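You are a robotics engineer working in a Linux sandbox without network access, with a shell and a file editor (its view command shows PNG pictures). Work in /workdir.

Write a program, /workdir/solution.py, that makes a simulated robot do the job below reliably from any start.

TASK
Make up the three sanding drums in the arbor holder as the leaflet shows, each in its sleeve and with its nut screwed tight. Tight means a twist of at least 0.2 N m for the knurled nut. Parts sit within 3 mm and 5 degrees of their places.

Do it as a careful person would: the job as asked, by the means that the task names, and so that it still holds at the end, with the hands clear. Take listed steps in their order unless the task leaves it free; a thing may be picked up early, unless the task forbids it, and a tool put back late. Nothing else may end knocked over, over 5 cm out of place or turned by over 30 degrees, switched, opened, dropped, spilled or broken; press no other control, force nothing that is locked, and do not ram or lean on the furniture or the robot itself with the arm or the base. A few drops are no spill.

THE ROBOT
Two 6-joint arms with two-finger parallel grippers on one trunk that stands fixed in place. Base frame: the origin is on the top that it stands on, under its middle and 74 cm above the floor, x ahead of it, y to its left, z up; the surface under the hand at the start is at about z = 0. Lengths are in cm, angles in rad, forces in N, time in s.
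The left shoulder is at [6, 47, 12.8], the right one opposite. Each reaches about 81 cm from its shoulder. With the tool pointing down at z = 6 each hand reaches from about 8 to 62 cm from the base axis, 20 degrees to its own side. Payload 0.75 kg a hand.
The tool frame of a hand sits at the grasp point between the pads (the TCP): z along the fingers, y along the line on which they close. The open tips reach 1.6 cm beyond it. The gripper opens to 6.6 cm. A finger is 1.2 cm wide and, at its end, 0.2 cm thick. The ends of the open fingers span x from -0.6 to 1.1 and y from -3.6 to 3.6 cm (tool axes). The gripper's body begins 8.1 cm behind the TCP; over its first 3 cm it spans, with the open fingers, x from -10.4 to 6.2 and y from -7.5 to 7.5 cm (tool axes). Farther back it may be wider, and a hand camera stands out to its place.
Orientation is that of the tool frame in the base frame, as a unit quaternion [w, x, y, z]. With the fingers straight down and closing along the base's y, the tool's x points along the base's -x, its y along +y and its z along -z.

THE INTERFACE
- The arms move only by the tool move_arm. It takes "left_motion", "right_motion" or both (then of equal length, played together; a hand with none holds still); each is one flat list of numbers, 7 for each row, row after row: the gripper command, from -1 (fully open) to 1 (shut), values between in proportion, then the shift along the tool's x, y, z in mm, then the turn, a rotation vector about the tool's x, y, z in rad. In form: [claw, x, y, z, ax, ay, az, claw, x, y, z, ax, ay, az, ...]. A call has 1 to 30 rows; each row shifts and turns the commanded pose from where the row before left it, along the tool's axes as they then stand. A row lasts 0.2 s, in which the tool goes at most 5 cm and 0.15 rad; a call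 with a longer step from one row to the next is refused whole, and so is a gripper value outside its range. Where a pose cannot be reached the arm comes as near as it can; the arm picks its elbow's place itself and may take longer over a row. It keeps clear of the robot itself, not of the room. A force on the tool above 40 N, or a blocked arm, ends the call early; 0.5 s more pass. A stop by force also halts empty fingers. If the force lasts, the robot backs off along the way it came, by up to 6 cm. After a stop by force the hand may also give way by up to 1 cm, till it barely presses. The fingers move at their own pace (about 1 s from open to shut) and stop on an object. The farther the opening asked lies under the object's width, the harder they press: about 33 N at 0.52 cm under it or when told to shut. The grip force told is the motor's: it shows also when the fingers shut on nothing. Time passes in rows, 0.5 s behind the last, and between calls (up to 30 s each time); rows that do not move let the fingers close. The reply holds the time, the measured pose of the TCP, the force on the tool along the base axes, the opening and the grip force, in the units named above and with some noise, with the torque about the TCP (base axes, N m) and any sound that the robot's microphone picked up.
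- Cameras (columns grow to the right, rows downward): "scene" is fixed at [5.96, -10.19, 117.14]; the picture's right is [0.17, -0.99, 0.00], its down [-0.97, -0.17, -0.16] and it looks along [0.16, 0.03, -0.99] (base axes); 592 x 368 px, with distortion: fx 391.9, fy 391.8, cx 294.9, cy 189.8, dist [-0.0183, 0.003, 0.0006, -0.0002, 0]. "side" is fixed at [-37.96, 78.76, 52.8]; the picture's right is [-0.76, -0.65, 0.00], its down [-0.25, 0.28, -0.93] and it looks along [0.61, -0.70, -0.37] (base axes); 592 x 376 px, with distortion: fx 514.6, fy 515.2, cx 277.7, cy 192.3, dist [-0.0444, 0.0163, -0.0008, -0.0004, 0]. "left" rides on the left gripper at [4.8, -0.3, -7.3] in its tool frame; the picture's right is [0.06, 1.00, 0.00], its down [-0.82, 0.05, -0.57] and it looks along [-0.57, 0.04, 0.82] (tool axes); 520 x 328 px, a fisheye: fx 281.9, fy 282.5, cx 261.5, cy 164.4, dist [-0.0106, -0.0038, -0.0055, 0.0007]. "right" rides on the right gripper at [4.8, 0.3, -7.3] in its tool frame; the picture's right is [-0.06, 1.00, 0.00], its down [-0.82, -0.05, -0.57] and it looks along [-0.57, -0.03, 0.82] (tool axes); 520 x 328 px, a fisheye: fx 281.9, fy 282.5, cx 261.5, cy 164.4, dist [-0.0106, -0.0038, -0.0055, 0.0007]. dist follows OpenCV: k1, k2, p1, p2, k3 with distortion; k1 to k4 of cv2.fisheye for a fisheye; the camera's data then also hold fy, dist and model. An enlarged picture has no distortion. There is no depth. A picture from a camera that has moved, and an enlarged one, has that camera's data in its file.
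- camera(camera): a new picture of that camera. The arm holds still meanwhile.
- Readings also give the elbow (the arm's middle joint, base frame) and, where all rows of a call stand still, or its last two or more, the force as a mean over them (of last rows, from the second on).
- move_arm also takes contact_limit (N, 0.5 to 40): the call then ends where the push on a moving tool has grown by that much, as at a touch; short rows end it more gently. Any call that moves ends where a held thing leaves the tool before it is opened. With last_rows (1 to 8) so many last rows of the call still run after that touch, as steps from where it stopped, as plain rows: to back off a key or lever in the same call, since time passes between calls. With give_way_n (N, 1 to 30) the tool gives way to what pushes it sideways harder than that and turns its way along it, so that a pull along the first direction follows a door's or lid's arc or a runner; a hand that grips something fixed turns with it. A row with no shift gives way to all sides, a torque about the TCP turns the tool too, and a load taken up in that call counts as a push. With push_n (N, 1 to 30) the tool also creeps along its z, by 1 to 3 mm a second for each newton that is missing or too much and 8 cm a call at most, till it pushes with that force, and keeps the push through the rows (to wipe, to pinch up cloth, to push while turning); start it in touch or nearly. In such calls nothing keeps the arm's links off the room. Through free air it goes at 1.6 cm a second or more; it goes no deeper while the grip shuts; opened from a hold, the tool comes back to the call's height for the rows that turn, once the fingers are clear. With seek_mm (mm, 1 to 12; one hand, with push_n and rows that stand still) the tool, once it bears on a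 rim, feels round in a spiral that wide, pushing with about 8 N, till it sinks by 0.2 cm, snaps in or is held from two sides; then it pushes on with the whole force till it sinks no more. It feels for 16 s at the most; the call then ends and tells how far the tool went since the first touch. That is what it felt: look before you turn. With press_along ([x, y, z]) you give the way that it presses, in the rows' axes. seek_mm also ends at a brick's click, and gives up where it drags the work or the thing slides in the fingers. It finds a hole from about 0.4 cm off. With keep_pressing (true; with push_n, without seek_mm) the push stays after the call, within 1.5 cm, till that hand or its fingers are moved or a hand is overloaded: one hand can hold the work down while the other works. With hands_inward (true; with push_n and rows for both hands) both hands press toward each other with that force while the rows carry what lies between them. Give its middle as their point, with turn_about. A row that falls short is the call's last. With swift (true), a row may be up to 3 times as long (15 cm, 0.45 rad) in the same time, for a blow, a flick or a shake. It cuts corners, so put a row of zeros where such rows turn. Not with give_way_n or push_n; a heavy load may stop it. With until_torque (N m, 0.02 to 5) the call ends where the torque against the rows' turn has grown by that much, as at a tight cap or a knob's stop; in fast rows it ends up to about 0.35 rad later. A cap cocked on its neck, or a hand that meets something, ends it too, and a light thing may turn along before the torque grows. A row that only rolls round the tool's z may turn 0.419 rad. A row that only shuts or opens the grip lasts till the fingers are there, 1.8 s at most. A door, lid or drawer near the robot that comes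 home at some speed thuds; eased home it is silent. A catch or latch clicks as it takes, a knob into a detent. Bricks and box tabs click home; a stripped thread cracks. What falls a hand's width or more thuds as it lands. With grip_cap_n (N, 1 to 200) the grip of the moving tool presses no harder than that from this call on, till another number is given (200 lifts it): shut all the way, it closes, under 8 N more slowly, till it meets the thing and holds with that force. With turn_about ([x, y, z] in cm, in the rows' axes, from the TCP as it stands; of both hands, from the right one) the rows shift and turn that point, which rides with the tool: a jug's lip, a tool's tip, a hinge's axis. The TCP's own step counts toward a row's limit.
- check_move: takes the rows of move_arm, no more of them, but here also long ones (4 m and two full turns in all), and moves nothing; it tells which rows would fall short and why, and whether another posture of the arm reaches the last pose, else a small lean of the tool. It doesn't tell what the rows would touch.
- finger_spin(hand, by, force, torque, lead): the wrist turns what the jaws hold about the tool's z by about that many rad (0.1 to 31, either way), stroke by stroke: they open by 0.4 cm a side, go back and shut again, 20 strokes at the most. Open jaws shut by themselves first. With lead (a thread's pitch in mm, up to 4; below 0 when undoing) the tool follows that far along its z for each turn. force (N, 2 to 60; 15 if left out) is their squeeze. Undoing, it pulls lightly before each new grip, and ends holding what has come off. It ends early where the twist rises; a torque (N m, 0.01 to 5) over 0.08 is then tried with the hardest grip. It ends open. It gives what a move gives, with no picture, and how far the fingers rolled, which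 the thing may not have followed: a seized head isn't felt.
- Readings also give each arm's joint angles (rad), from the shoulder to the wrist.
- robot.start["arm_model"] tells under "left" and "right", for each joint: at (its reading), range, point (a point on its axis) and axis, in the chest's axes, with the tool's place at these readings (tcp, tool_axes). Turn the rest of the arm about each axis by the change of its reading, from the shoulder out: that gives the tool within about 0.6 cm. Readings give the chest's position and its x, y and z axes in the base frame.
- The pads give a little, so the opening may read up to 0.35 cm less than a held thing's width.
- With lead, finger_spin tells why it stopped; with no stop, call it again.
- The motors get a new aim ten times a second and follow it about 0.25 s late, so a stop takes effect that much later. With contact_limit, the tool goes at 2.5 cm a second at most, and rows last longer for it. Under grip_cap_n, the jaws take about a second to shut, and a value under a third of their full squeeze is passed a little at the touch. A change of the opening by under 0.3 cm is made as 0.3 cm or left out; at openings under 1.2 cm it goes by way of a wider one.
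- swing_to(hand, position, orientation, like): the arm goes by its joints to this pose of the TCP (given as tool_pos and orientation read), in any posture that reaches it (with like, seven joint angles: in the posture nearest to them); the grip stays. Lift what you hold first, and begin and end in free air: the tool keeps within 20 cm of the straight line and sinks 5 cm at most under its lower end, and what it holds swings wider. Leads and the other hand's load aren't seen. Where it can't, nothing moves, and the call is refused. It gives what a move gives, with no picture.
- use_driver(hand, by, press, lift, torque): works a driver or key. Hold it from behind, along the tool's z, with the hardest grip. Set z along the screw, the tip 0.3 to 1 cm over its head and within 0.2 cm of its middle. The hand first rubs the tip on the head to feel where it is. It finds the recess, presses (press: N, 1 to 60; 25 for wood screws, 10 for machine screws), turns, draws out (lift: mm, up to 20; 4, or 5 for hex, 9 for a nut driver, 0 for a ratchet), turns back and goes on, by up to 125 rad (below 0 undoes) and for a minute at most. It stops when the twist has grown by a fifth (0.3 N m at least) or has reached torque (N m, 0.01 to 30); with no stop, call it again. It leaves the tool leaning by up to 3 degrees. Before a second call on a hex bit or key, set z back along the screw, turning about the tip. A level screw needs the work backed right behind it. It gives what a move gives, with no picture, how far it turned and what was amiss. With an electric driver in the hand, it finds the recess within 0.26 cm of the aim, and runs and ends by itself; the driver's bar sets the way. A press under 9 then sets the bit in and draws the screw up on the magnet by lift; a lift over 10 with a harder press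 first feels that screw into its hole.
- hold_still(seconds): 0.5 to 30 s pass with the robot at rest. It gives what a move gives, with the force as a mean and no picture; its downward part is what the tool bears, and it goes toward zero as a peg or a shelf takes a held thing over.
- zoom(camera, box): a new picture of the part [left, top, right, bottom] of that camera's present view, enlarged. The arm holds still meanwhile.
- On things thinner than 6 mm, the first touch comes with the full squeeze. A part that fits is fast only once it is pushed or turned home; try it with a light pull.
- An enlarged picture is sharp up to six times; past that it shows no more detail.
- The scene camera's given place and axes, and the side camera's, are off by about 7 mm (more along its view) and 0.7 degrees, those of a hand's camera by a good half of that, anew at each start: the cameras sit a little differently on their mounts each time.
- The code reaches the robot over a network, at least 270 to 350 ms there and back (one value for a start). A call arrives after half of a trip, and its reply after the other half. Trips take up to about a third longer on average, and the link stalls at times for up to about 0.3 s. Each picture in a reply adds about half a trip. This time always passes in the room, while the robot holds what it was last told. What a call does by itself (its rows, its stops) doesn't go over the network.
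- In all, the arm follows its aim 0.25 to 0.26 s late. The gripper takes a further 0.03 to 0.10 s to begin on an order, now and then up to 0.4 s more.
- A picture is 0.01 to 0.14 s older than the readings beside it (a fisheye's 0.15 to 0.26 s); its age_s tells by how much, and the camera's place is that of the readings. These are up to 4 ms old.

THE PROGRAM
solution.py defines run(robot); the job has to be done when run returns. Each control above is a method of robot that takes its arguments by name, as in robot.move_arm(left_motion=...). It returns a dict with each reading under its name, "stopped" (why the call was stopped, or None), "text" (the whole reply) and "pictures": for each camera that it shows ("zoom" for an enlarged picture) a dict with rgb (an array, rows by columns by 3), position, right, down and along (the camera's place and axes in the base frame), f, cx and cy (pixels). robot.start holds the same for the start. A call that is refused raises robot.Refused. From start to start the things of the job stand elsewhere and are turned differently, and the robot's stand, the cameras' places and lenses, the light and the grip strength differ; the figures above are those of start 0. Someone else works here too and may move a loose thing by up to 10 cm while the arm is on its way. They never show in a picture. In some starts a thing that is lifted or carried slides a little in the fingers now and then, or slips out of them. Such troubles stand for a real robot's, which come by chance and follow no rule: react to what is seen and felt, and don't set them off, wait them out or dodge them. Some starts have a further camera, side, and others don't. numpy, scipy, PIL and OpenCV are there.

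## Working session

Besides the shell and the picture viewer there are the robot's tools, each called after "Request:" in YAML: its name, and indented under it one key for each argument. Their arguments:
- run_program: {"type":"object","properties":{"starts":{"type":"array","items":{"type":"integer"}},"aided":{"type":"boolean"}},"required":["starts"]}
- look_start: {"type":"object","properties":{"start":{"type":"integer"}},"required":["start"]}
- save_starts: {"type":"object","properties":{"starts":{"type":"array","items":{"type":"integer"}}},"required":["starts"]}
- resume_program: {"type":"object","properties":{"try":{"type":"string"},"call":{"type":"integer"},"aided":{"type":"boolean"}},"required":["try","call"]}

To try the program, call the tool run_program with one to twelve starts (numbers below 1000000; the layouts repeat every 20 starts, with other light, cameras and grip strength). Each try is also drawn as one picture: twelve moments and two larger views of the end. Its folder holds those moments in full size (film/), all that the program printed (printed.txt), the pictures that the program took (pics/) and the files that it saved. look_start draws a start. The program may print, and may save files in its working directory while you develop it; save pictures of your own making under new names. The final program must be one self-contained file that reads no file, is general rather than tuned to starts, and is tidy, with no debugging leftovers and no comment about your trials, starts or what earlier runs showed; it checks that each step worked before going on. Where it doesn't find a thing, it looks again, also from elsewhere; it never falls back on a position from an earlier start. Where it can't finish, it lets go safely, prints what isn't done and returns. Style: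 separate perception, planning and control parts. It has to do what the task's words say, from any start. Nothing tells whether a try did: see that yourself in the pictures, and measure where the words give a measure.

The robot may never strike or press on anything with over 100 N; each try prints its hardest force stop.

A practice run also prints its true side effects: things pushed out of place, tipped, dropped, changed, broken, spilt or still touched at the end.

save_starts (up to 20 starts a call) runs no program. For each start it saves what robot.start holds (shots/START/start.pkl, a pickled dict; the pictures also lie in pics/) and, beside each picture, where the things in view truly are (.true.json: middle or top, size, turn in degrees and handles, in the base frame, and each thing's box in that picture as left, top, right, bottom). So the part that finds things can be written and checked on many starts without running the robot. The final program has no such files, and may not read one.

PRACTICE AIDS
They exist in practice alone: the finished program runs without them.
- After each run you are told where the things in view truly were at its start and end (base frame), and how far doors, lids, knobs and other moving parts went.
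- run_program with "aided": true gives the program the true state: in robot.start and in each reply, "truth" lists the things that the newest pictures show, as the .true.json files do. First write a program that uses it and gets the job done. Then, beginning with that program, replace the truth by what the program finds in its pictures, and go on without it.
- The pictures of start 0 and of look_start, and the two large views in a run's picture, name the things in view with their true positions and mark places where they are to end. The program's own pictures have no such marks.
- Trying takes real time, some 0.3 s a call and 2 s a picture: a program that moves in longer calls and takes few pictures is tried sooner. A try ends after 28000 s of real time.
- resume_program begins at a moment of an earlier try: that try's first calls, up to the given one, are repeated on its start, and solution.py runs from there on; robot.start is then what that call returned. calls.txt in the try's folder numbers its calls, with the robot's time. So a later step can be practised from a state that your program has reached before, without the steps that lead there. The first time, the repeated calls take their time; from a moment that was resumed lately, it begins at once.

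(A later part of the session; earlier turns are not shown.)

```bash
cd /workdir && cat src/f_plan.py src/g_hand.py
```

```text
# ======================================================================================
# Planning: grasps and ways
# ======================================================================================

@dataclass(frozen=True)
class Handling:
    """How a kind of part is taken and put."""
    height: float       # of the grasp point over the part's foot
    pad: tuple          # the grasp point in the tool frame
    width: float        # room left beside the part by each open finger
    force: float        # of the grip, N
    pitches: tuple      # of the tool, the best first
    lead_in: float      # how far over its seat the part first meets what takes it


HANDLING = {
    'arbor': Handling(5.9, (0.28, 0, 0.5), 1.0, 40, (0.35, 0.5, 0.2, 0.65), SHANK),
    'drum': Handling(3.4, (0.28, 0, 0.5), 0.9, 10, (0.2, 0.35, 0.05, 0.5, 0.65, -0.15),
                     ARBOR_HEIGHT - COLLAR_TOP),
    'sleeve': Handling(3.2, (0.28, 0, 0.5), 0.9, 6, (0.2, 0.35, 0.05, 0.5, 0.65, -0.15),
                       DRUM_HEIGHT - FLANGE),
    'nut': Handling(0.3, (0.08, 0, 1.6), 0.8, 20, (0.0, 0.2, 0.4, 0.6, -0.2),
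                    ARBOR_HEIGHT - COLLAR_TOP - DRUM_HEIGHT),
}
YAW_OFFSETS = np.radians([0, 20, -20, 40, -40, 60, -60, 85, -85, 110, -110, 140, -140])
GRIPPER_BODY = np.concatenate([block_points(*block) for block in GRIPPER_BLOCKS])
FINE_FINGER = np.array([[np.interp(-z, -FINGER[:, 0], column) for column in FINGER.T]
                        for z in np.linspace(FINGER[0, 0], FINGER[-1, 0], 12)])
MAST = [(Turned([(0, 5.2), (5, 5.2)], -1, [], [], 1), Pose()),
        (Turned([(0, 3.2), (70, 3.2)], -1, [], [], 1), Pose())]
ARM_BASE = Turned([(0, 10), (9, 10)], -1, [], [], 1)


def grasp_width(part):
    return 2 * float(np.interp(0.6 * part.shape.height, part.shape.heights, part.shape.radii))


def opening_for(part):
    return min(FULL_GAP, grasp_width(part) + 2 * HANDLING[part.kind].width)


def grasp_pose(kind, foot, yaw, pitch):
    """The tool's pose that holds an upright part whose foot is at this point."""
    handling, axes = HANDLING[kind], hand_down(yaw, pitch)
    lean = 0.55 * abs(math.sin(pitch)) if kind == 'nut' else 0.0
    return Pose(foot + UP * (handling.height + lean) - axes @ handling.pad, axes)


def surface_points(shape):
    angle = np.arange(8) * math.pi / 4
    return np.array([(r * math.cos(a), r * math.sin(a), z) for a in angle
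                     for z, r in zip(shape.heights, shape.radii)])


class Planner:
    """Finds poses and ways for one arm that keep clear of what is on the bench."""

    def __init__(self, calibration, bench):
        self.calibration, self.linkage, self.bench = calibration, calibration.linkage, bench
        self.base = flat_pose(*self.linkage.shoulder[:2])

    def bearing(self, point):
        return math.atan2(point[1] - self.base.p[1], point[0] - self.base.p[0])

    def joints(self, tool):
        """The joints for a tool pose, or None if it needs an awkward posture."""
        q = self.calibration.joints(tool)
        if q is None:
            return None
        low, high = self.linkage.limits.T
        handy = 0.45 < q[2] < 2.75 and abs(q[3]) < 1.3 and q[4] > 0.4 and q[1] > -0.95
        return q if handy and np.all((q > low + 0.1) & (q < high - 0.1)) else None

    def room(self, tool, gap, without=(), load=None):
        """The least distance of the hand and its load from anything, less a safety margin."""
        fingers = np.concatenate([finger_points(gap, side, FINE_FINGER) for side in (-1, 1)])
        local = np.concatenate([fingers, GRIPPER_BODY] + ([] if load is None else [load]))
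        margins = np.interp(-local[:, 2], (0, 8), (0.3, 1.2))
        points = tool.outer(local)
        least = 5 * np.min(points[:, 2] - margins + 0.22)
        for shape, pose in self.bench.solids(without) + MAST + [(ARM_BASE, self.base)]:
            if shape.distance(pose.inner(tool.p)) < 30:
                least = min(least, np.min(shape.distance(pose.inner(points)) - margins))
        return least

    def cost(self, tool, rise, gap, without):
        """How awkward it is to come straight down to a pose from this far above; None if it can't be."""
        postures = [self.joints(tool.raised(height)) for height in (0, rise)]
        if any(q is None for q in postures):
            return None
        room = min(self.room(tool.raised(height), gap, without) for height in np.linspace(0, rise, 3))
        if room < 0:
            return None
        stretch = max(0.0, 0.9 - postures[1][2]) + max(0.0, postures[0][2] - 2.4)
        return 1.5 * max(0.0, 1.0 - room) + 1.5 * stretch + 0.5 * abs(postures[0][3])

    def approaches(self, part, foot, pitch, rise, without, leeway=0.0):
        """The (cost, yaw) at which the part can be held at a place, the best first.

        With a leeway, the hand must be free to turn so far to either side.
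        """
        found = []
        for offset in YAW_OFFSETS:
            if found and 0.3 * abs(offset) > min(found)[0] + 0.3:
                break
            yaw = self.bearing(foot) + offset
            costs = [self.cost(grasp_pose(part.kind, foot, yaw + turn, pitch), rise, opening_for(part), without)
                     for turn in {-leeway, 0.0, leeway}]
            if None not in costs:
                found.append((np.mean(costs) + 0.3 * abs(offset), yaw))
        return sorted(found)

    def pickups(self, part, pitch, foot=None):
        rise = part.shape.height - HANDLING[part.kind].height + 3.0
        return self.approaches(part, part.pose.p if foot is None else foot, pitch, rise, [part])

    def placings(self, part, size, pitch):
        if part.kind == 'nut' and pitch:
            return []
        return self.approaches(part, self.bench.seat(part.kind, size).p, pitch,
                               HANDLING[part.kind].lead_in + 1.2, [part, *self.bench.stack(size).values()],
                               0.55 if part.kind == 'arbor' else 0.0)

    def lifted(self, q, height):
        """The joints with the tool at least so high, drawn in as far as that needs."""
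        tool = self.calibration.tool(q)
        inward = -rot_z(self.bearing(tool.p))[:, 0]
        for back in range(0, 16, 2):
            raised = self.joints(tool.raised(max(0.0, height - tool.p[2])).shifted(inward * back))
            if raised is not None:
                return raised
        return q

    def folded(self, bearing):
        """The joints with the hand drawn in, fingers down, at a bearing from the shoulder."""
        place = self.linkage.shoulder + rot_z(bearing) @ (27, 0, 12)
        return self.linkage.joints(Pose(place, hand_down(bearing)))

    def way(self, start, goal, gap, without=(), load=None):
        """Joint waypoints from start to goal: the lowest way that keeps a good distance."""
        def room(q):
            return self.room(self.calibration.tool(q), gap, without, load)

        def shortfall(waypoints):
            worst = 0.0
            for a, b in zip([start, *waypoints], waypoints):
                for q in np.linspace(a, b, int(np.abs((b - a) * (50, 50, 45, 22, 22, 10)).max() / 1.5) + 2):
                    place = self.calibration.tool(q).p
                    wanted = min(2.0, *(r - 0.3 + 0.2 * np.linalg.norm(place - p) for p, r in ends))
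                    worst = max(worst, wanted - room(q))
            return worst

        ends = [(self.calibration.tool(q).p, room(q)) for q in (start, goal)]
        ways = [[goal]] + [[self.lifted(start, z), self.lifted(goal, z), goal] for z in (10, 13, 16, 19, 22)]
        ways.append([self.lifted(start, 20), self.folded(start[0]), self.folded(goal[0]),
                     self.lifted(goal, 20), goal])
        shortfalls = []
        for waypoints in ways:
            shortfalls.append(shortfall(waypoints))
            if shortfalls[-1] <= 0:
                break
        if min(shortfalls) > 1.5:
            raise Trouble('no clear way')
        return ways[int(np.argmin(shortfalls))]

    def viewpoint(self, target, yaw, pitch, distance):
        """The tool's pose that has the target in the clear part of its camera's view."""
        axes = hand_down(yaw, pitch)
        return Pose(target - axes @ (self.calibration.mount.p + distance * np.array([-0.34, 0, 0.94])), axes)

    def calibration_views(self):
        """Postures that show the holder from many sides, the plainest first."""
        views = []
        for offset, pitch, y, distance in itertools.product((0, 0.6, -0.6, 1.3, -1.3), (0.2, -0.15, 0.55),
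                                                            (0, 6, -6), (26, 21)):
            target = self.bench.holder.outer((0, y, HOLDER_TOP))
            tool = self.viewpoint(target, self.bearing(target) + offset, pitch, distance)
            q = self.joints(tool)
            if q is not None and self.room(tool, FULL_GAP) > 3.0:
                views.append(q)
        return views


@dataclass
class Errand:
    """One carry of a part by one arm: to its seat, or to a spot on the table."""
    cost: float
    side: str
    part: Part
    pitch: float
    yaw: float
    spot: np.ndarray = None


def pitch_cost(part, pitch):
    return 0.25 * HANDLING[part.kind].pitches.index(pitch)


def direct_errands(planners, part, size, foot=None):
    errands = []
    for (side, planner), pitch in itertools.product(planners.items(), HANDLING[part.kind].pitches):
        placings = planner.placings(part, size, pitch)
        pickups = placings and planner.pickups(part, pitch, foot)
        if pickups:
            errands.append(Errand(placings[0][0] + pickups[0][0] + pitch_cost(part, pitch), side, part,
                                  pitch, placings[0][1]))
    return errands


def free_spots(bench, part):
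    """Places between the arms where a part can stand well apart from all else, the roomiest first."""
    spots = np.array([(x, y, 0.0) for x in range(10, 50, 3) for y in range(-24, 25, 3)])
    room = np.min([shape.distance(pose.inner(spots + UP)) for shape, pose in bench.solids([part]) + MAST], axis=0)
    merit = np.minimum(room, 8) - 0.15 * np.abs(spots[:, 1]) - 0.1 * spots[:, 0]
    return [spots[k] for k in np.argsort(-merit) if room[k] > part.shape.radius + 2.5]


def relay_errands(planners, bench, part, size):
    """Carries to a spot from which the part can be taken to its seat."""
    pickups = {(side, pitch): planners[side].pickups(part, pitch)
               for side in planners for pitch in HANDLING[part.kind].pitches}
    errands = []
    for spot in free_spots(bench, part):
        for (side, pitch), ways in pickups.items():
            put = ways and planners[side].pickups(part, pitch, spot)
            onward = put and direct_errands(planners, part, size, spot)
            if onward:
                cost = ways[0][0] + put[0][0] + pitch_cost(part, pitch) + min(e.cost for e in onward)
                errands.append(Errand(cost + 2.5, side, part, pitch, put[0][1], spot))
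                break
        if len(errands) >= 4:
            break
    return errands


def choose_errand(planners, bench, kind, sizes):
    """The easiest next carry for one of the sizes that still lack this kind of part."""
    options = []
    for size in sizes:
        errands = [e for part in bench.loose(kind, size) for e in direct_errands(planners, part, size)]
        if kind != 'arbor' and min((e.cost for e in errands), default=9) > 3.0:
            errands += [e for part in bench.loose(kind, size) for e in relay_errands(planners, bench, part, size)]
        if errands:
            options.append((size, min(errands, key=lambda errand: errand.cost)))
    if not options:
        raise Trouble(f'no {kind} within reach')
    return max(options, key=lambda option: (option[1].spot is None, option[1].cost))
# ======================================================================================
# Control: one arm
# ======================================================================================

def droop(q):
    """How far the command lies from joints that stand at rest under the arm's weight."""
    return np.array([0, -0.017 - 0.017 * q[1], -0.006, 0, -0.004, 0])


def friction(q):
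    """How much farther the command must lead each joint to keep it moving."""
    return np.array([0.005, 0.0098 + 0.008 * q[1], 0.009, 0.003, 0.003, 0.006])


def command_for(q, way=0.0):
    """The command that brings the joints to q when they come this way."""
    return q + droop(q) + friction(q) * np.tanh(way / 0.01)


class Hand:
    """Drives one arm.  'q' holds its joints as read, 'aim' as commanded."""

    def __init__(self, robot, side, bench):
        self.robot, self.side, self.bench = robot, side, bench
        self.linkage = Linkage(robot.start, side)
        self.lens = Picture(robot.start['pictures'][side])
        self.note(robot.start)
        mount = self.linkage.tool(self.q).inverse() @ self.lens.given
        self.calibration = Calibration(self.linkage, mount)
        self.planner = Planner(self.calibration, bench)
        self.aim, self.adrift, self.claw = command_for(self.q), True, -1.0
        self.home = self.planner.folded(0.55 * np.sign(self.linkage.shoulder[1]))
        self.load, self.hold = None, None

    def note(self, reply):
        self.angles = reply[f'{self.side}_joint angles']
        self.q = self.linkage.read(self.angles, reply[f'{self.side}_tool_pos'])
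        self.force = np.array(reply[f'{self.side}_contact_force'])
        self.gap = reply[f'{self.side}_finger_gap']
        self.stopped = reply['stopped']

    @property
    def pose(self):
        return self.calibration.tool(self.q)

    def rows_to(self, start, end, pace):
        """Rows along the straight way between two sets of joint angles."""
        count = 1
        while True:
            poses = [self.linkage.tool(start + (end - start) * k / count) for k in range(count + 1)]
            steps = np.array([a.step_to(b) for a, b in zip(poses, poses[1:])])
            excess = max(np.linalg.norm(steps[:, :3], axis=1).max() / pace,
                         np.linalg.norm(steps[:, 3:], axis=1).max() / 0.13)
            if excess <= 1:
                return [[self.claw, *(step[:3] * 10), *step[3:]] for step in steps]
            count = max(count + 1, int(count * excess))

    def send(self, rows, **options):
        """Plays rows; False if they were stopped."""
        for first in range(0, len(rows), 30):
            motion = {f'{self.side}_motion': np.ravel(rows[first:first + 30]).tolist()}
            self.note(self.robot.move_arm(**motion, **options))
            if self.stopped:
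                self.aim, self.adrift = command_for(self.q), True
                return False
        return True

    def drive(self, aims, pace=3.5, **options):
        """Commands the joints through the aims, at a pace in cm per row."""
        rows = []
        for aim in aims:
            rows += self.rows_to(self.aim, aim, pace)
            self.aim = aim
        return self.send(rows, **options)

    def anchor(self):
        """Makes sure, in free air, that the robot's commanded pose is the one kept here."""
        tool = self.linkage.tool(self.aim)
        quaternion = np.roll(Rotation.from_matrix(tool.R).as_quat(), 1)
        try:
            self.note(self.robot.swing_to(hand=self.side, position=tool.p.tolist(),
                                          orientation=quaternion.tolist(), like=list(self.angles)))
            self.adrift = bool(self.stopped)
        except self.robot.Refused:
            self.adrift = True

    def fold(self):
        """Draws the hand in from where it starts and swings it out of the way."""
        self.drive([command_for(self.planner.folded(self.q[0])), command_for(self.home)])
        self.anchor()

    def travel_by_joints(self, goal, without=()):
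        load = self.load and self.hold.outer(surface_points(self.load.shape))
        waypoints = self.planner.way(self.q, goal, self.gap, [self.load, *without], load)
        if self.adrift:
            self.anchor()
        aims = [command_for(b, 0.7 * (b - a)) for a, b in zip([self.q, *waypoints], waypoints)]
        if not self.drive(aims, 2.5 if self.load else 4.0):
            raise Trouble(f'the {self.side} arm was stopped on its way')

    def travel(self, tool, without=()):
        self.travel_by_joints(self.joints(tool), without)

    def park(self):
        if np.abs(self.q - self.home).max() > 0.1:
            self.travel_by_joints(self.home)
            self.anchor()

    def joints(self, tool):
        q = self.calibration.joints(tool)
        if q is None:
            raise Trouble(f'a pose is beyond the {self.side} arm')
        return q

    def slack(self, way, share=1.0):
        """The command's lead over the joints at rest, with the friction taken up for a move this way."""
        slack, sign = self.aim - command_for(self.q), np.sign(way)
        lacking = np.maximum(0.0, share * friction(self.q) - sign * slack)
        return slack + sign * lacking * np.clip(np.abs(way) / 0.002 - 0.5, 0, 1)

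    def glide(self, end, pace=1.0):
        """Moves straight to a pose, with all joints breaking loose together."""
        start = self.pose
        count = int(np.linalg.norm(end.p - start.p) / 1.5) + 1
        path = [self.q] + [self.joints(start.towards(end, (k + 1) / count)) for k in range(count)]
        slack = self.slack(path[1] - path[0])
        if not self.drive([command_for(q) + slack for q in path], pace):
            raise Trouble(f'the {self.side} arm was stopped')

    def rise(self, height, pace=1.0):
        self.glide(self.pose.raised(height), pace)

    def nudge(self, way, pace=0.5):
        """Moves the joints by a little."""
        if not self.drive([command_for(self.q + way) + self.slack(way, 0.7)], pace):
            raise Trouble(f'the {self.side} arm was stopped')

    def relax(self):
        """Takes back the command to where the arm stands."""
        self.drive([command_for(self.q)])

    def miss(self, tool, tip):
        """How far a point of the tool is from where a pose would put it."""
        return self.pose.outer(tip) - tool.outer(tip)

    def settle(self, tool, tip, across, along=0.2, rounds=10):
        """Corrects the command until the tip is within these distances, across and along the vertical."""
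        for _ in range(rounds):
            miss = self.miss(tool, tip)
            if np.linalg.norm(miss[:2]) < across and abs(miss[2]) < along:
                break
            error = self.joints(tool) - self.q
            self.nudge(error - np.clip(0.3 * error, -0.003, 0.003), 1.0)
        trace('  settle', _, self.miss(tool, tip) * 10)

    def set_fingers(self, gap, force=200):
        self.claw = 1 - 2 * min(gap, FULL_GAP) / FULL_GAP
        self.send([[self.claw, 0, 0, 0, 0, 0, 0]] * (3 if gap == 0 else 1), grip_cap_n=force)

    def develop(self, shot, without):
        """A picture of the hand's camera, with its true pose and what blocks its view."""
        picture = Picture(shot)
        picture.joints = self.calibration.joints_of(picture)
        picture.tool = self.calibration.tool(picture.joints)
        picture.pose = self.calibration.camera(picture.joints)
        picture.screens = [(Hull(finger_points(self.gap, side, FINGER[:4])), picture.tool) for side in (-1, 1)]
        picture.screens += [(part.shape, picture.tool @ self.hold if part is self.load else part.pose)
                            for part in self.bench.parts if part not in without
                            and (part is self.load or np.linalg.norm(part.pose.p - picture.pose.p) < 40)]
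        return picture

    def glance(self, without=()):
        return self.develop(self.robot.camera(camera=self.side)['pictures'][self.side], without)

    def look(self, points, margin, without=()):
        """An enlarged picture of some points and a margin (cm) round them."""
        self.lens.pose = self.calibration.camera(self.q)
        box = self.lens.box_round(points, margin * self.lens.scale_at(points).max())
        return self.develop(self.robot.zoom(camera=self.side, box=box)['pictures']['zoom'], without)

    def look_at(self, part, margin, pose=None):
        return self.look((pose or part.pose).outer(surface_points(part.shape)), margin, [part])

    def sight_holder(self):
        """Improves the calibration by one more view of the holder."""
        picture, holder = self.glance(), self.bench.holder
        spread = self.calibration.spread_of(picture.joints, holder) + np.diag([0.03] * 3 + [0.002] * 3) ** 2
        doubt = math.sqrt(np.trace(spread[:3, :3]) + 100 * np.trace(spread[3:, 3:]))
        reaches = [r for r in (3, 2, 1.2, 0.7, 0.4, 0.2) if r < 3 * doubt] + [0.15, 0.05, 0.05]
        fit = fit_shape([picture], HOLDER, holder, spread, reaches)
        trace('  holder', doubt, holder.step_to(fit.pose) * [10, 10, 10, 57, 57, 57], fit.found, fit.expected)
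        draw('holder', picture, [(HOLDER, fit.pose)])
        if fit.found > 40 and fit.support > 0.5:
            self.calibration.add_view(picture.joints, holder, fit)

    def calibrate(self):
        """Views the holder from the postures about which least is known."""
        views = self.planner.calibration_views()

        def doubt(q):
            spread = self.calibration.spread_of(q, self.bench.holder)
            return np.linalg.slogdet(spread + np.diag([0.02] * 3 + [0.001] * 3) ** 2)[1]

        while views and len(self.calibration.views) < 10:
            order = [doubt(q) for q in views] if self.calibration.views else [0]
            self.travel_by_joints(views.pop(int(np.argmax(order))))
            self.sight_holder()
        trace('calibration', self.side, self.calibration.values[:3], np.degrees(self.calibration.values[3:12]), self.calibration.values[12:15], 'sd', np.sqrt(np.diag(self.calibration.covariance))[12:15] * 10)
        if len(self.calibration.views) < 6:
            raise Trouble(f'the {self.side} camera does not make out the holder')
```

```bash
cd /workdir && cat src/h_job.py dev/truth.py dev/x3.py dev/harness.py dev/load.py dev/replay.py dev/spy.py build.py o.sh mont.py; ls runs
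```

```text
# ======================================================================================
# Control: the job
# ======================================================================================

def turned_to(pose, yaw):
    """The same place and axis, turned about that axis to a yaw."""
    return Pose(pose.p, turn_between(UP, pose.R[:, 2]) @ rot_z(yaw))


class Carry:
    """Takes one part with one hand and puts it somewhere."""

    def __init__(self, hand, part, pitch):
        self.hand, self.planner, self.bench = hand, hand.planner, hand.bench
        self.part, self.pitch, self.handling = part, pitch, HANDLING[part.kind]
        self.turn, self.turn_scores = None, 0.0

    def sight(self, reach):
        """Finds the standing part anew with the hand's camera."""
        part = self.part
        picture = self.hand.look_at(part, reach + 0.5)
        fit = locate_standing(picture, part.shape, part.pose, reach, 0.3)
        trace('sight', part, fit.pose, 'moved', fit.pose.p - part.pose.p, fit.found, fit.expected)
        draw('sight', picture, [(part.shape, fit.pose)])
        if fit.support < 0.5:
            raise Trouble(f'the {part} is not where it was')
        part.pose = fit.pose

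    def pick(self):
        hand, part = self.hand, self.part
        rise = part.shape.height - self.handling.height + 2.5
        pickups = self.planner.pickups(part, self.pitch)
        if not pickups:
            raise Trouble(f'no way to take the {part}')
        yaw = pickups[0][1]

        def grasp():
            return grasp_pose(part.kind, part.pose.p, yaw, self.pitch)

        hand.travel(grasp().raised(rise + 1))
        hand.set_fingers(opening_for(part))
        self.sight(2.0)
        hand.settle(grasp().raised(rise), self.handling.pad, 0.15, 0.5)
        self.sight(0.6)
        hand.glide(grasp().raised(0.3))
        hand.settle(grasp(), self.handling.pad, 0.08, 0.12)
        hand.set_fingers(0, self.handling.force)
        trace('gap', hand.gap, 'width', grasp_width(part))
        if abs(hand.gap - grasp_width(part) + 0.1) > 0.4:
            raise Trouble(f'the fingers missed the {part}')
        hand.load, hand.hold = part, hand.pose.inverse() @ turned_to(part.pose, hand.pose.yaw)
        hand.hold.p[1] = 0.0
        hand.rise(SHANK + 2.0 if part.kind == 'arbor' else 3.0)
        self.check_hold()

    def check_hold(self):
        """Measures how the part sits in the fingers."""
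        hand, part = self.hand, self.part
        picture = hand.look_at(part, 0.8, hand.pose @ hand.hold)
        guess = picture.tool @ hand.hold
        shape = Squashed(part.shape, (hand.gap + 0.075) / grasp_width(part)) if part.kind == 'drum' else part.shape
        fit = locate_held(picture, shape, guess, max(0.3, self.handling.height - 0.6))
        trace('hold', part, guess.step_to(fit.pose) * [10, 10, 10, 57, 57, 57], fit.found, fit.expected, 'gap', hand.gap)
        if fit.support < 0.4:
            raise Trouble(f'the {part} is not in the fingers as it should be')
        hand.hold = picture.tool.inverse() @ fit.pose
        if part.kind == 'arbor':
            self.turn_scores = 0.5 * self.turn_scores + shank_scores(picture, fit.pose)
            self.turn = SHANK_TURNS[self.turn_scores.argmax()]
            trace('   turn', math.degrees(self.turn), self.turn_scores.max(), np.median(self.turn_scores))
        draw('hold', picture, [(shape, fit.pose)] + ([(Shank, fit.pose.nudged((0, 0, 0, 0, 0, self.turn)))] if part.kind == 'arbor' else []))

    def tool_for(self, seat, yaw):
        """The tool's pose that puts the part on a seat, at a yaw or, for a hexagon, near it."""
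        if self.turn is not None:
            yaw += wrap(seat.yaw - yaw - self.turn, math.pi / 3)
        return turned_to(seat, yaw) @ self.hand.hold.inverse()

    def lower(self, goal, entry, force):
        """Lowers the part until it is seated or bears so hard; gives the height that is left.

        Above the entry height it is steered; below, what it has entered guides it.
        """
        hand, tip = self.hand, self.hand.hold.p
        unloaded, heights = hand.force[2], []
        for _ in range(60):
            miss = hand.miss(goal, tip)
            height, push = miss[2], hand.force[2] - unloaded
            trace('   lower', miss * 10 - (0, 0, entry * 10), 'F', hand.force)
            heights.append(height)
            stuck = len(heights) > 3 and heights[-4] - height < 0.08 and push > 0.4 * force
            if stuck or push > force or height < -0.25:
                break
            here = goal.raised(height)
            guided = height < entry - 0.4
            step = 0.8 if guided and height > 1.0 and push < 4 else 0.25
            way = hand.joints(here.raised(-step)) - hand.joints(here)
            if not guided and push < 4:
                way += 0.6 * (hand.joints(here) - hand.q)
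            hand.nudge(way)
        return height

    def release(self):
        hand = self.hand
        self.part.pose = hand.pose @ hand.hold
        hand.relax()
        hand.set_fingers(opening_for(self.part))
        hand.load = hand.hold = None
        hand.rise(self.part.shape.height - self.handling.height + 3.5)

    def fit(self, size, yaw):
        hand, part, entry = self.hand, self.part, self.handling.lead_in
        stack = self.bench.stack(size)
        for attempt in range(4):
            seat = self.bench.seat(part.kind, size)
            hand.travel(self.tool_for(seat, yaw).raised(entry + 2.0))
            self.check_hold()
            hand.sight_holder()
            goal = self.tool_for(seat, yaw)
            hand.settle(goal.raised(entry + 1.6), hand.hold.p, 0.15, 0.4)
            hand.glide(goal.raised(entry + 0.7))
            left = self.lower(goal, entry, 8)
            trace('left', left)
            picture = hand.look_at(part, 1.5, seat)
            draw('lowered', picture, [(part.shape, picture.tool @ hand.hold)])
            if part.kind == 'nut' and left < entry - 0.1:
                self.screw(seat)
                left = 0
            if left < 0.4:
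                self.release()
                part.size, part.fitted = size, True
                part.pose = seat
                picture = hand.look_at(part, 1.0)
                fit = locate_standing(picture, part.shape, seat, 0.3, 0.15, 0.02)
                trace('seated', part, seat.step_to(fit.pose) * [10, 10, 10, 57, 57, 57], fit.found, fit.expected)
                draw('seated', picture, [(part.shape, fit.pose)])
                part.pose = fit.pose
                return
            hand.rise(entry + 2.5 - left)
        raise Trouble(f'the {part} does not go in')

    def screw(self, seat):
        hand, part = self.hand, self.part
        part.pose = hand.pose @ hand.hold
        hand.load = None
        for _ in range(12):
            reply = hand.robot.finger_spin(hand=hand.side, by=6.3, force=15, torque=0.35, lead=1.25)
            hand.note(reply)
            hand.aim, hand.adrift = command_for(hand.q), True
            trace('spin', [l for l in reply['text'].splitlines() if l.split(':')[0] not in reply], hand.q, seat.inner(hand.pose.p), hand.force, hand.gap)
            picture = hand.look_at(part, 1.0)
            fit = locate_standing(picture, NUT, part.pose, 0.2, 0.3, 0.05)
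            part.pose = fit.pose
            trace('   nut', seat.step_to(fit.pose) * [10, 10, 10, 57, 57, 57], fit.support)
            draw('spun', picture, [(NUT, fit.pose)])
            if hand.stopped:
                break
        hand.anchor()

    def set_down(self, spot, yaw):
        hand = self.hand
        hand.travel(self.tool_for(Pose(spot), yaw).raised(2.5))
        self.check_hold()
        self.lower(self.tool_for(Pose(spot), yaw), 0.0, 4)
        self.release()
def true_bench(things):
    ar=[t for t in things if t['name']=='arbor']; ax=ar[0]['centre'][0]; ay=np.mean([a['centre'][1] for a in ar])
    b=Bench(flat_pose(ax+12.1,ay-12.5)); b.fixtures.append((RACK,flat_pose(ax,ay)))
    lf=[t for t in things if t['name']=='leaflet']
    c,yaw=(lf[0]['centre'],math.radians(lf[0]['yaw']+90)) if lf else ((ax+39,ay-10),0)
    b.fixtures.append((LEAFLET,flat_pose(c[0],c[1],0,yaw)@Pose((-9.65,0,0),rot_y(LEAFLET_LEAN))))
    for t in things:
        n=t['name'].split(); p=flat_pose(*t['centre'][:2],t['foot_top_z'][0])
        if n[-1]=='arbor': b.parts.append(Part('arbor','',ARBOR,p))
        if n[-1]=='nut': b.parts.append(Part('nut','',NUT,p))
        if n[-1]=='drum': b.parts.append(Part('drum',n[0],DRUMS[n[0]],p))
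        if n[-1]=='sleeve': b.parts.append(Part('sleeve',n[0],SLEEVES[n[0]],p))
    return b
KINDS=('arbor','drum','sleeve','nut')
def run(robot):
    bench=true_bench(robot.start['truth'])
    hands={s:Hand(robot,s,bench) for s in SIDES}
    for h in hands.values(): h.fold()
    b=true_bench(robot.camera(camera='scene')['truth']); bench.parts,bench.fixtures=b.parts,b.fixtures
    for h in hands.values(): h.calibrate(); h.park()
    planners={s:h.planner for s,h in hands.items()}
    for kind in KINDS:
        while sizes:=[s for s in SIZES if kind not in bench.stack(s)]:
            size,e=choose_errand(planners,bench,kind,sizes); trace('=====',kind,size,e.side,e.pitch,e.spot)
            for s,h in hands.items():
                if s!=e.side: h.park()
            c=Carry(hands[e.side],e.part,e.pitch); c.pick()
            if e.spot is None: c.fit(size,e.yaw)
            else: c.set_down(e.spot,e.yaw)
    for h in hands.values(): h.park()
# ---- dev harness ----
import pickle as _pickle, traceback as _tb, time as _time
from PIL import Image as _Image
np.set_printoptions(precision=2,suppress=True,linewidth=190)
class _Dev: out=None; log=[]; robot=None; clock=0; truth={}; n=0; views=[]
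def _fmt(a):
    if isinstance(a,(float,np.floating)): return '%.3f'%a
    if isinstance(a,Pose): return '<%s tilt %.1f yaw %.0f>'%(a.p,math.degrees(min(a.tilt,math.pi-a.tilt)),math.degrees(a.yaw))
    return str(a)
def trace(*a):
    print('[%d %.0fs]'%(len(_Dev.log),_Dev.clock),*map(_fmt,a),file=_Dev.out,flush=True)
def draw(name,pic,items):
    im=np.clip(pic.colours,0,255).astype(np.uint8)
    for shape,pose in items:
        o=visible_outline(pic,shape,pose)
        if not len(o.cue): continue
        e,n,f=match_edges(pic,pose,o,2); px=pic.project(pose.outer(o.points)); f&=np.linalg.norm(e-px,axis=1)<1.0
        for p,k in zip(px,f):
            x,y=np.round(p).astype(int); im[y:y+2,x:x+2]=(0,255,0) if k else (255,0,0)
    _Dev.n+=1; tp=lambda P:(P.p.copy(),P.R.copy())
    call,cam=_Dev.lastpic
    _Dev.views.append(dict(name=name,call=call,cam=cam,pose=tp(pic.pose),tool=tp(pic.tool) if hasattr(pic,'tool') else None,items=[(s.__dict__.get('height'),s.__dict__.get('radius'),tp(p)) for s,p in items],gaps=dict(_Dev.gaps)))
    _Image.fromarray(im).save('v%03d_%03d_%s.jpg'%(len(_Dev.log),_Dev.n,name.replace(' ','_')),quality=90)
class _Logged:
    def __init__(s,robot): s._r=robot; s.start=robot.start; s.Refused=robot.Refused
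    def __getattr__(s,name):
        def call(**kw):
            try: r=getattr(s._r,name)(**kw)
            except s.Refused as e:
                trace('REFUSED',name,e); _Dev.log.append((name,None,kw,{'refused':str(e)})); raise
            slim=dict(r); slim['pictures']={k:{a:b for a,b in p.items() if a!='rgb'} for k,p in r.get('pictures',{}).items()}
            _Dev.log.append((name,None,kw,slim)); _Dev.clock=r.get('clock',_Dev.clock)
            if r.get('pictures'): _Dev.lastpic=(len(_Dev.log),list(r['pictures'])[0]); _Dev.lastcam=kw.get('camera')
            if 'left_finger_gap' in r: _Dev.gaps={h:r[h+'_finger_gap'] for h in SIDES}
            if r.get('truth'): _Dev.truth=r['truth']
            if r.get('stopped'): trace('STOPPED',name,r['stopped'][:200])
            return r
        return call
_run=run
def run(robot):
    _Dev.out=open('out.txt','w'); _Dev.log=[]; t=_time.time()
    try: _run(_Logged(robot))
    except Exception: trace(_tb.format_exc()); print(_tb.format_exc()[-600:])
    finally:
        trace('END real',_time.time()-t,'cpu',_time.process_time()); _pickle.dump((robot.start,_Dev.log),open('log.pkl','wb')); _pickle.dump(_Dev.views,open('views.pkl','wb'))
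import glob,sys,pickle
from PIL import Image
sys.path.insert(0,'/workdir'); from mont import mont
def trace(*a,**k): pass
for _f in sorted(glob.glob('/workdir/src/*.py')): exec(compile(open(_f).read(),_f,'exec'))
np.set_printoptions(precision=2,suppress=True,linewidth=180)
def overlay(pic,items,sc=1,crop=None):
    im=cv2.resize(np.clip(pic.colours,0,255).astype(np.uint8),None,fx=sc,fy=sc,interpolation=cv2.INTER_CUBIC)
    for shape,pose in items:
        o=visible_outline(pic,shape,pose)
        if not len(o.cue): continue
        e,n,f=match_edges(pic,pose,o,2); px=pic.project(pose.outer(o.points)); f&=np.linalg.norm(e-px,axis=1)<1.0
        for p,k in zip(px,f):
            x,y=((p+.5)*sc).astype(int); im[y:y+2,x:x+2]=(0,255,0) if k else (255,0,0)
    im=Image.fromarray(im)
    return im.crop(crop) if crop else im
def picture_files(d,log):
    fs=sorted((f for f in glob.glob(d+'/pics/*.png') if not f.split('/')[-1].startswith('000_')),key=lambda f:int(f.split('/')[-1].split('_')[0]))
    want=[(k+1,c) for k,e in enumerate(log) for c in e[3].get('pictures',{})]
    return dict(zip(want,fs))
class Run:
    def __init__(s,name):
        s.dir=sorted(glob.glob(f'/workdir/runs/{name}'))[-1]; s.start,s.log=pickle.load(open(s.dir+'/log.pkl','rb'))
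        try: s.views=pickle.load(open(s.dir+'/views.pkl','rb'))
        except FileNotFoundError: s.views=[]
        s.files=picture_files(s.dir,s.log)
    def shot(s,call,cam=None):
        ps=s.log[call-1][3]['pictures']; cam=cam or list(ps)[0]
        return dict(ps[cam],rgb=np.array(Image.open(s.files[call,cam]).convert('RGB')))
    def pic(s,v):
        p=Picture(s.shot(v['call'],v['cam'])); p.pose=Pose(*v['pose']); p.items=[Pose(*i[2]) for i in v['items']]; p.name=v['name']; p.call=v['call']
        p.dims=[i[:2] for i in v['items']]
        if v['tool']:
            p.tool=Pose(*v['tool']); p.gap=v['gaps'][s.log[v['call']-1][2]['camera']]
            p.screens=[(Hull(finger_points(p.gap,k,FINGER[:4])),p.tool) for k in (-1,1)]
        return p
    def pics(s,*names): return [s.pic(v) for v in s.views if v['name'] in names]
"""replay.py rundir [solution]: runs a solution against a logged try, in /tmp/replay"""
import sys,os,pickle,numpy as np
from PIL import Image
run=os.path.abspath(sys.argv[1]); src=open(sys.argv[2] if len(sys.argv)>2 else '/workdir/solution.py').read()
start,LOG=pickle.load(open(run+'/log.pkl','rb'))
import glob
_fs=sorted((f for f in glob.glob(run+'/pics/*.png') if not f.split('/')[-1].startswith('000_')),key=lambda f:int(f.split('/')[-1].split('_')[0]))
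FILES=dict(zip([(k+1,c) for k,e in enumerate(LOG) for c in e[3].get('pictures',{})],_fs))
class Refused(Exception): pass
class End(BaseException): pass
class R:
    k=0
    def __init__(s): s.start=start; s.Refused=Refused
    def __getattr__(s,name):
        def call(**kw):
            if s.k>=len(LOG) or LOG[s.k][0]!=name: print('replay ends at',s.k,name); raise End()
            r=dict(LOG[s.k][3]); s.k+=1
            if 'refused' in r: raise Refused(r['refused'])
            r['pictures']={c:dict(p,rgb=np.array(Image.open(FILES[s.k,c]).convert('RGB'))) for c,p in r['pictures'].items()}
            return r
        return call
os.system('rm -rf /tmp/replay; mkdir -p /tmp/replay'); os.chdir('/tmp/replay'); g={'__name__':'__main__'}; g=globals()
exec(compile(src,'solution.py','exec'),g)
try: run_=g['run']; run=os.path.abspath(os.path.join('/workdir',sys.argv[1])) if not sys.argv[1].startswith('/') else sys.argv[1]; run_(R())
except End: pass
_MOVES=[]
_drive=Hand.drive
def _spy(self,aims,pace=3.5,**o):
    a0,q0=self.aim,self.q; prev=aims[-2] if len(aims)>1 else a0
    r=_drive(self,aims,pace,**o); _MOVES.append((self.side,a0,q0,prev,self.aim,self.q,pace,self.load is not None,self.force,len(_Dev.log)))
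    _pickle.dump(_MOVES,open('moves.pkl','wb')); return r
Hand.drive=_spy
"""build.py final | dev [experiment.py]: joins src/*.py into solution.py"""
import sys,glob,re,ast
mode=sys.argv[1]
text='\n'.join(open(f).read().rstrip('\n')+'\n\n' for f in sorted(glob.glob('/workdir/src/*.py'))).rstrip('\n')+'\n'
if mode=='final':
    tree=ast.parse(text); drop=set()
    for n in ast.walk(tree):
        if isinstance(n,ast.Expr) and isinstance(n.value,ast.Call) and getattr(n.value.func,'id','') in('trace','draw'):
            drop|=set(range(n.lineno,n.end_lineno+1))
    text=''.join(l for k,l in enumerate(text.splitlines(True),1) if k not in drop)
    ast.parse(text)
else:
    for f in sys.argv[2:]: text+='\n\n'+open(f).read()
    text+='\n\n'+open('/workdir/dev/harness.py').read()
open('/workdir/solution.py','w').write(text)
print(len(text.splitlines()),'lines')
#!/bin/bash
# o.sh start [run]: newest log of a start
d=$(ls -d /workdir/runs/${2:-*}_start$1 | tail -1); sed 's/  */ /g; s/\[ /[/g; s/ \]/]/g' $d/out.txt
import sys
from PIL import Image
def mont(files, out, cols=2, scale=1.0):
    ims=[Image.open(f).convert('RGB') if isinstance(f,str) else f for f in files]
    w=max(i.width for i in ims); h=max(i.height for i in ims)
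    rows=(len(ims)+cols-1)//cols
    M=Image.new('RGB',(w*cols,h*rows))
    for k,i in enumerate(ims): M.paste(i,((k%cols)*w,(k//cols)*h))
    if scale!=1: M=M.resize((int(M.width*scale),int(M.height*scale)),Image.LANCZOS)
    M.save(out)
if __name__=='__main__':
    mont(sys.argv[4:], sys.argv[1], int(sys.argv[2]), float(sys.argv[3]))
002_start0
003_start0
004_start0
004_start5
004_start9
005_start0
005_start5
005_start9
006_start0
007_start0
008_start0
009_start0
009_start20
010_start1
010_start4
011_start1
012_start1
012_start4
012_start5
012_start9
013_start1
014_start4
014_start9
015_start9
016_start4
017_start1
```

```bash
cd /workdir && ./o.sh 1 017 | sed -n '/===== nut/,$p' | cut -c1-330 | head -120; sed -n 410,500p runs/017_start1/calls.txt | cut -c1-160
```

```text
[400 603s] ===== nut medium right 0.000 None
[403 608s] sight nut <[25.86 -24.36 0.02] tilt 0.0 yaw 0> moved [-0.04 0.04 0.02] 156 229
[404 610s] settle 1 [-0.31 0.28 1.2]
[405 610s] sight nut <[25.86 -24.35 0.01] tilt 0.2 yaw 0> moved [-0.01 0. -0.01] 125 229
[407 614s] settle 1 [-0.44 -0.32 -0.01]
[408 616s] gap 2.500 width 2.600
[410 618s] hold nut [-0.01 0.26 0.16 0.21 0.19 -0.] 116 172 gap 2.500
[412 624s] hold nut [-0.11 -0. 0.05 0.04 0.21 0.] 113 170 gap 2.500
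[413 624s] holder 0.066 [-0.07 -0. -0.06 -0. -0. 0.04] 83 83
[414 626s] settle 1 [0.74 -1.01 3.63]
[415 628s] lower [-0.64 1.16 6.78] F [6. 8.5 0.2]
[416 629s] lower [-0.11 -0.28 4.09] F [6. 8.4 0.3]
[417 630s] lower [-1.33 0.41 -0.59] F [1.3 0.5 -0.8]
[418 631s] lower [-0.71 1.26 -2.3] F [2.9 4.4 1.1]
[419 632s] lower [-0.58 1.41 -3.41] F [1.4 4.1 1.4]
[420 634s] lower [-1.17 0.29 -4.36] F [-2.6 -4.4 -0.2]
[421 635s] lower [-0.78 0.7 -4.46] F [2.4 4.3 5.7]
[422 636s] lower [0.1 1.66 -4.33] F [3.3 5.1 8.3]
[422 636s] left 0.767
[424 687s] STOPPED finger_spin the arm has no room for the strokes
[424 687s] spin [] [0.95 0.79 0.73 0.07 1.62 3.06] [-0.26 -0.31 2.25] [4.5 7.8 2.8] 2.500
[425 687s] nut [-0.21 0.16 7.17 -0.41 -0.33 55.2] 0.644
[430 694s] seated medium nut [-0.43 0.53 6.8 0.45 0.8 0.] 135 229
[430 694s] ===== nut large right 0.000 None
[434 704s] sight nut <[31.96 -18.91 0.09] tilt 0.1 yaw -0> moved [-0.04 -0.01 0.09] 156 228
[436 706s] settle 2 [0.38 0.65 0.22]
[437 706s] sight nut <[31.96 -18.93 0.01] tilt 0.1 yaw -0> moved [0. -0.02 -0.08] 120 229
[440 712s] settle 2 [0.24 -0.36 -0.8]
[441 714s] gap 2.460 width 2.600
[443 716s] hold nut [0.29 0.21 0.24 0.05 0.03 -0.] 113 166 gap 2.460
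[445 720s] hold nut [-0. 0.02 -0.27 0.17 0.41 -0.] 112 166 gap 2.460
[446 720s] holder 0.066 [-0.26 0.17 0.04 -0.02 -0.02 0.02] 76 79
[447 722s] settle 1 [0. -1.47 -1.43]
[448 724s] lower [-0.98 -0.08 7.79] F [0.9 -0.1 1.4]
[449 725s] lower [-1.42 -0.14 4.73] F [0.8 0.7 1.2]
[450 726s] lower [-0.97 0.25 2.59] F [-0.5 -0.3 0.3]
[451 727s] lower [-0.96 0.38 -1.82] F [-0.6 0.5 0.7]
[452 728s] lower [-0.91 0.17 -5.28] F [-0.4 0.1 4.4]
[453 729s] lower [-0.38 0.74 -5.33] F [0.2 0.5 10.8]
[453 729s] left 0.667
[455 800s] spin [] [0.85 0.45 1.3 0.05 1.37 2.09] [-0.12 0.02 2.59] [-2.4 -2.9 -1.] 5.820
[456 800s] nut [-0.26 -0.33 5.89 0.46 -0.02 48.73] 0.683
[457 876s] spin [] [0.85 0.45 1.31 0.05 1.36 3.05] [0.02 0.13 2.57] [0.3 -1.5 0.6] 6.590
[458 876s] nut [-0.37 -1.02 4.15 -0.21 0.15 48.73] 0.591
[459 952s] spin [] [0.84 0.47 1.28 0.06 1.38 0.51] [0.1 0.18 2.17] [-1. 0. 1.4] 6.560
[460 952s] nut [-0.26 -0.49 3.14 0.38 0.06 48.73] 0.601
[461 984s] spin [] [0.84 0.47 1.3 0.06 1.37 0.53] [0.03 0.05 1.76] [2. 2.1 0.1] 3.970
[462 984s] nut [-0.5 -0.55 1.81 -0.12 0.56 48.73] 0.654
[463 1046s] spin [] [0.83 0.48 1.34 0.08 1.33 3.06] [-0.08 -0.07 0.35] [0.6 1.4 1.2] 6.590
[464 1046s] nut [-0.1 -0.54 1.81 -0.69 -0.46 48.73] 0.639
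[465 1120s] STOPPED finger_spin the grip shut on nothing
[465 1120s] spin [] [0.83 0.47 1.31 0.08 1.34 1.61] [0.08 0.32 1.45] [2.4 1.7 0.9] 3.810
[466 1120s] nut [-1.77 -2.06 1.77 0.96 -1.83 48.74] 0.647
[471 1126s] seated large nut [0.39 -0.55 1.8 0.1 -0.88 0.] 132 229
[471 1126s] ===== nut small left 0.000 None
[476 1137s] sight nut <[34.18 25.02 -0.04] tilt 0.1 yaw 0> moved [0.08 0.02 -0.04] 164 229
[477 1139s] settle 1 [-0.25 -0.75 0.86]
[478 1139s] sight nut <[34.15 25.02 0.02] tilt 0.1 yaw 0> moved [-0.03 0. 0.06] 123 228
[481 1144s] settle 2 [0.17 0.71 -0.12]
[482 1146s] gap 2.500 width 2.600
[484 1148s] hold nut [0.16 -0.28 0.17 -0.09 0.11 -0.] 111 173 gap 2.500
[486 1152s] hold nut [0.01 -0.11 -0.09 -0.38 0.1 0.] 115 173 gap 2.500
[487 1152s] holder 0.067 [-0.31 0.19 0. 0.01 -0.02 -0.01] 77 81
[490 1157s] settle 3 [-0.16 -0.13 -0.26]
[491 1158s] lower [-1.54 0.78 4.13] F [1.2 -0.8 1.7]
[492 1159s] lower [-1.22 0.95 -1.03] F [-1.5 2.4 -0.1]
[493 1161s] lower [-0.18 -0.42 -5.15] F [2.8 -3.2 7.2]
[494 1162s] lower [1.03 -1.68 -5.21] F [2. -2. 9.6]
[495 1163s] lower [1.45 -2.03 -5.32] F [0.4 -0.7 11.]
[495 1163s] left 0.668
[497 1194s] STOPPED finger_spin the arm has no room for the strokes
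[497 1194s] spin [] [-0.87 0.52 1.2 -0.04 1.45 3.06] [-0.26 0.1 2.26] [0.5 0.3 0.6] 2.500
[498 1194s] nut [2.05 -1.62 5.19 1.9 -3.08 -50.62] 0.242
[503 1201s] seated small nut [-1.11 0.63 6.36 0.04 -0.06 0.] 129 228
[506 1212s] END real 855.128 cpu 37.819
410 618.0 s zoom
411 623.5 s move_arm
412 623.8 s zoom
413 624.5 s camera
414 626.1 s move_arm
415 627.7 s move_arm
416 628.8 s move_arm
417 630.2 s move_arm
418 631.4 s move_arm
419 632.5 s move_arm
420 633.5 s move_arm
421 634.6 s move_arm
422 635.6 s move_arm
423 635.9 s zoom
424 687.0 s finger_spin
425 687.4 s zoom
426 688.7 s swing_to
427 689.9 s move_arm
428 691.2 s move_arm
429 693.8 s move_arm
430 694.2 s zoom
431 701.7 s move_arm
432 702.7 s move_arm
433 703.8 s move_arm
434 704.1 s zoom
435 705.5 s move_arm
436 706.5 s move_arm
437 706.8 s zoom
438 709.4 s move_arm
439 710.5 s move_arm
440 711.6 s move_arm
441 713.9 s move_arm
442 715.9 s move_arm
443 716.2 s zoom
444 719.9 s move_arm
445 720.2 s zoom
446 721.0 s camera
447 722.4 s move_arm
448 723.6 s move_arm
449 724.7 s move_arm
450 725.8 s move_arm
451 726.8 s move_arm
452 727.8 s move_arm
453 728.9 s move_arm
454 729.2 s zoom
455 800.0 s finger_spin
456 800.4 s zoom
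457 876.0 s finger_spin
458 876.3 s zoom
459 952.3 s finger_spin
460 952.6 s zoom
461 984.0 s finger_spin
462 984.3 s zoom
463 1045.9 s finger_spin
464 1046.2 s zoom
465 1119.5 s finger_spin
466 1119.9 s zoom
467 1121.3 s swing_to
468 1122.3 s move_arm
469 1123.8 s move_arm
470 1126.5 s move_arm
471 1126.8 s zoom
472 1132.0 s move_arm
473 1133.0 s swing_to
474 1136.3 s move_arm
475 1137.4 s move_arm
476 1137.8 s zoom
477 1139.4 s move_arm
478 1139.7 s zoom
479 1142.3 s move_arm
480 1143.4 s move_arm
481 1144.4 s move_arm
482 1146.4 s move_arm
483 1148.3 s move_arm
484 1148.7 s zoom
485 1152.5 s move_arm
486 1152.9 s zoom
487 1153.6 s camera
488 1155.0 s move_arm
489 1156.0 s move_arm
490 1157.1 s move_arm
491 1158.3 s move_arm
492 1159.4 s move_arm
493 1160.6 s move_arm
494 1161.7 s move_arm
495 1162.9 s move_arm
496 1163.2 s zoom
497 1194.5 s finger_spin
498 1194.8 s zoom
499 1196.2 s swing_to
500 1197.2 s move_arm
```

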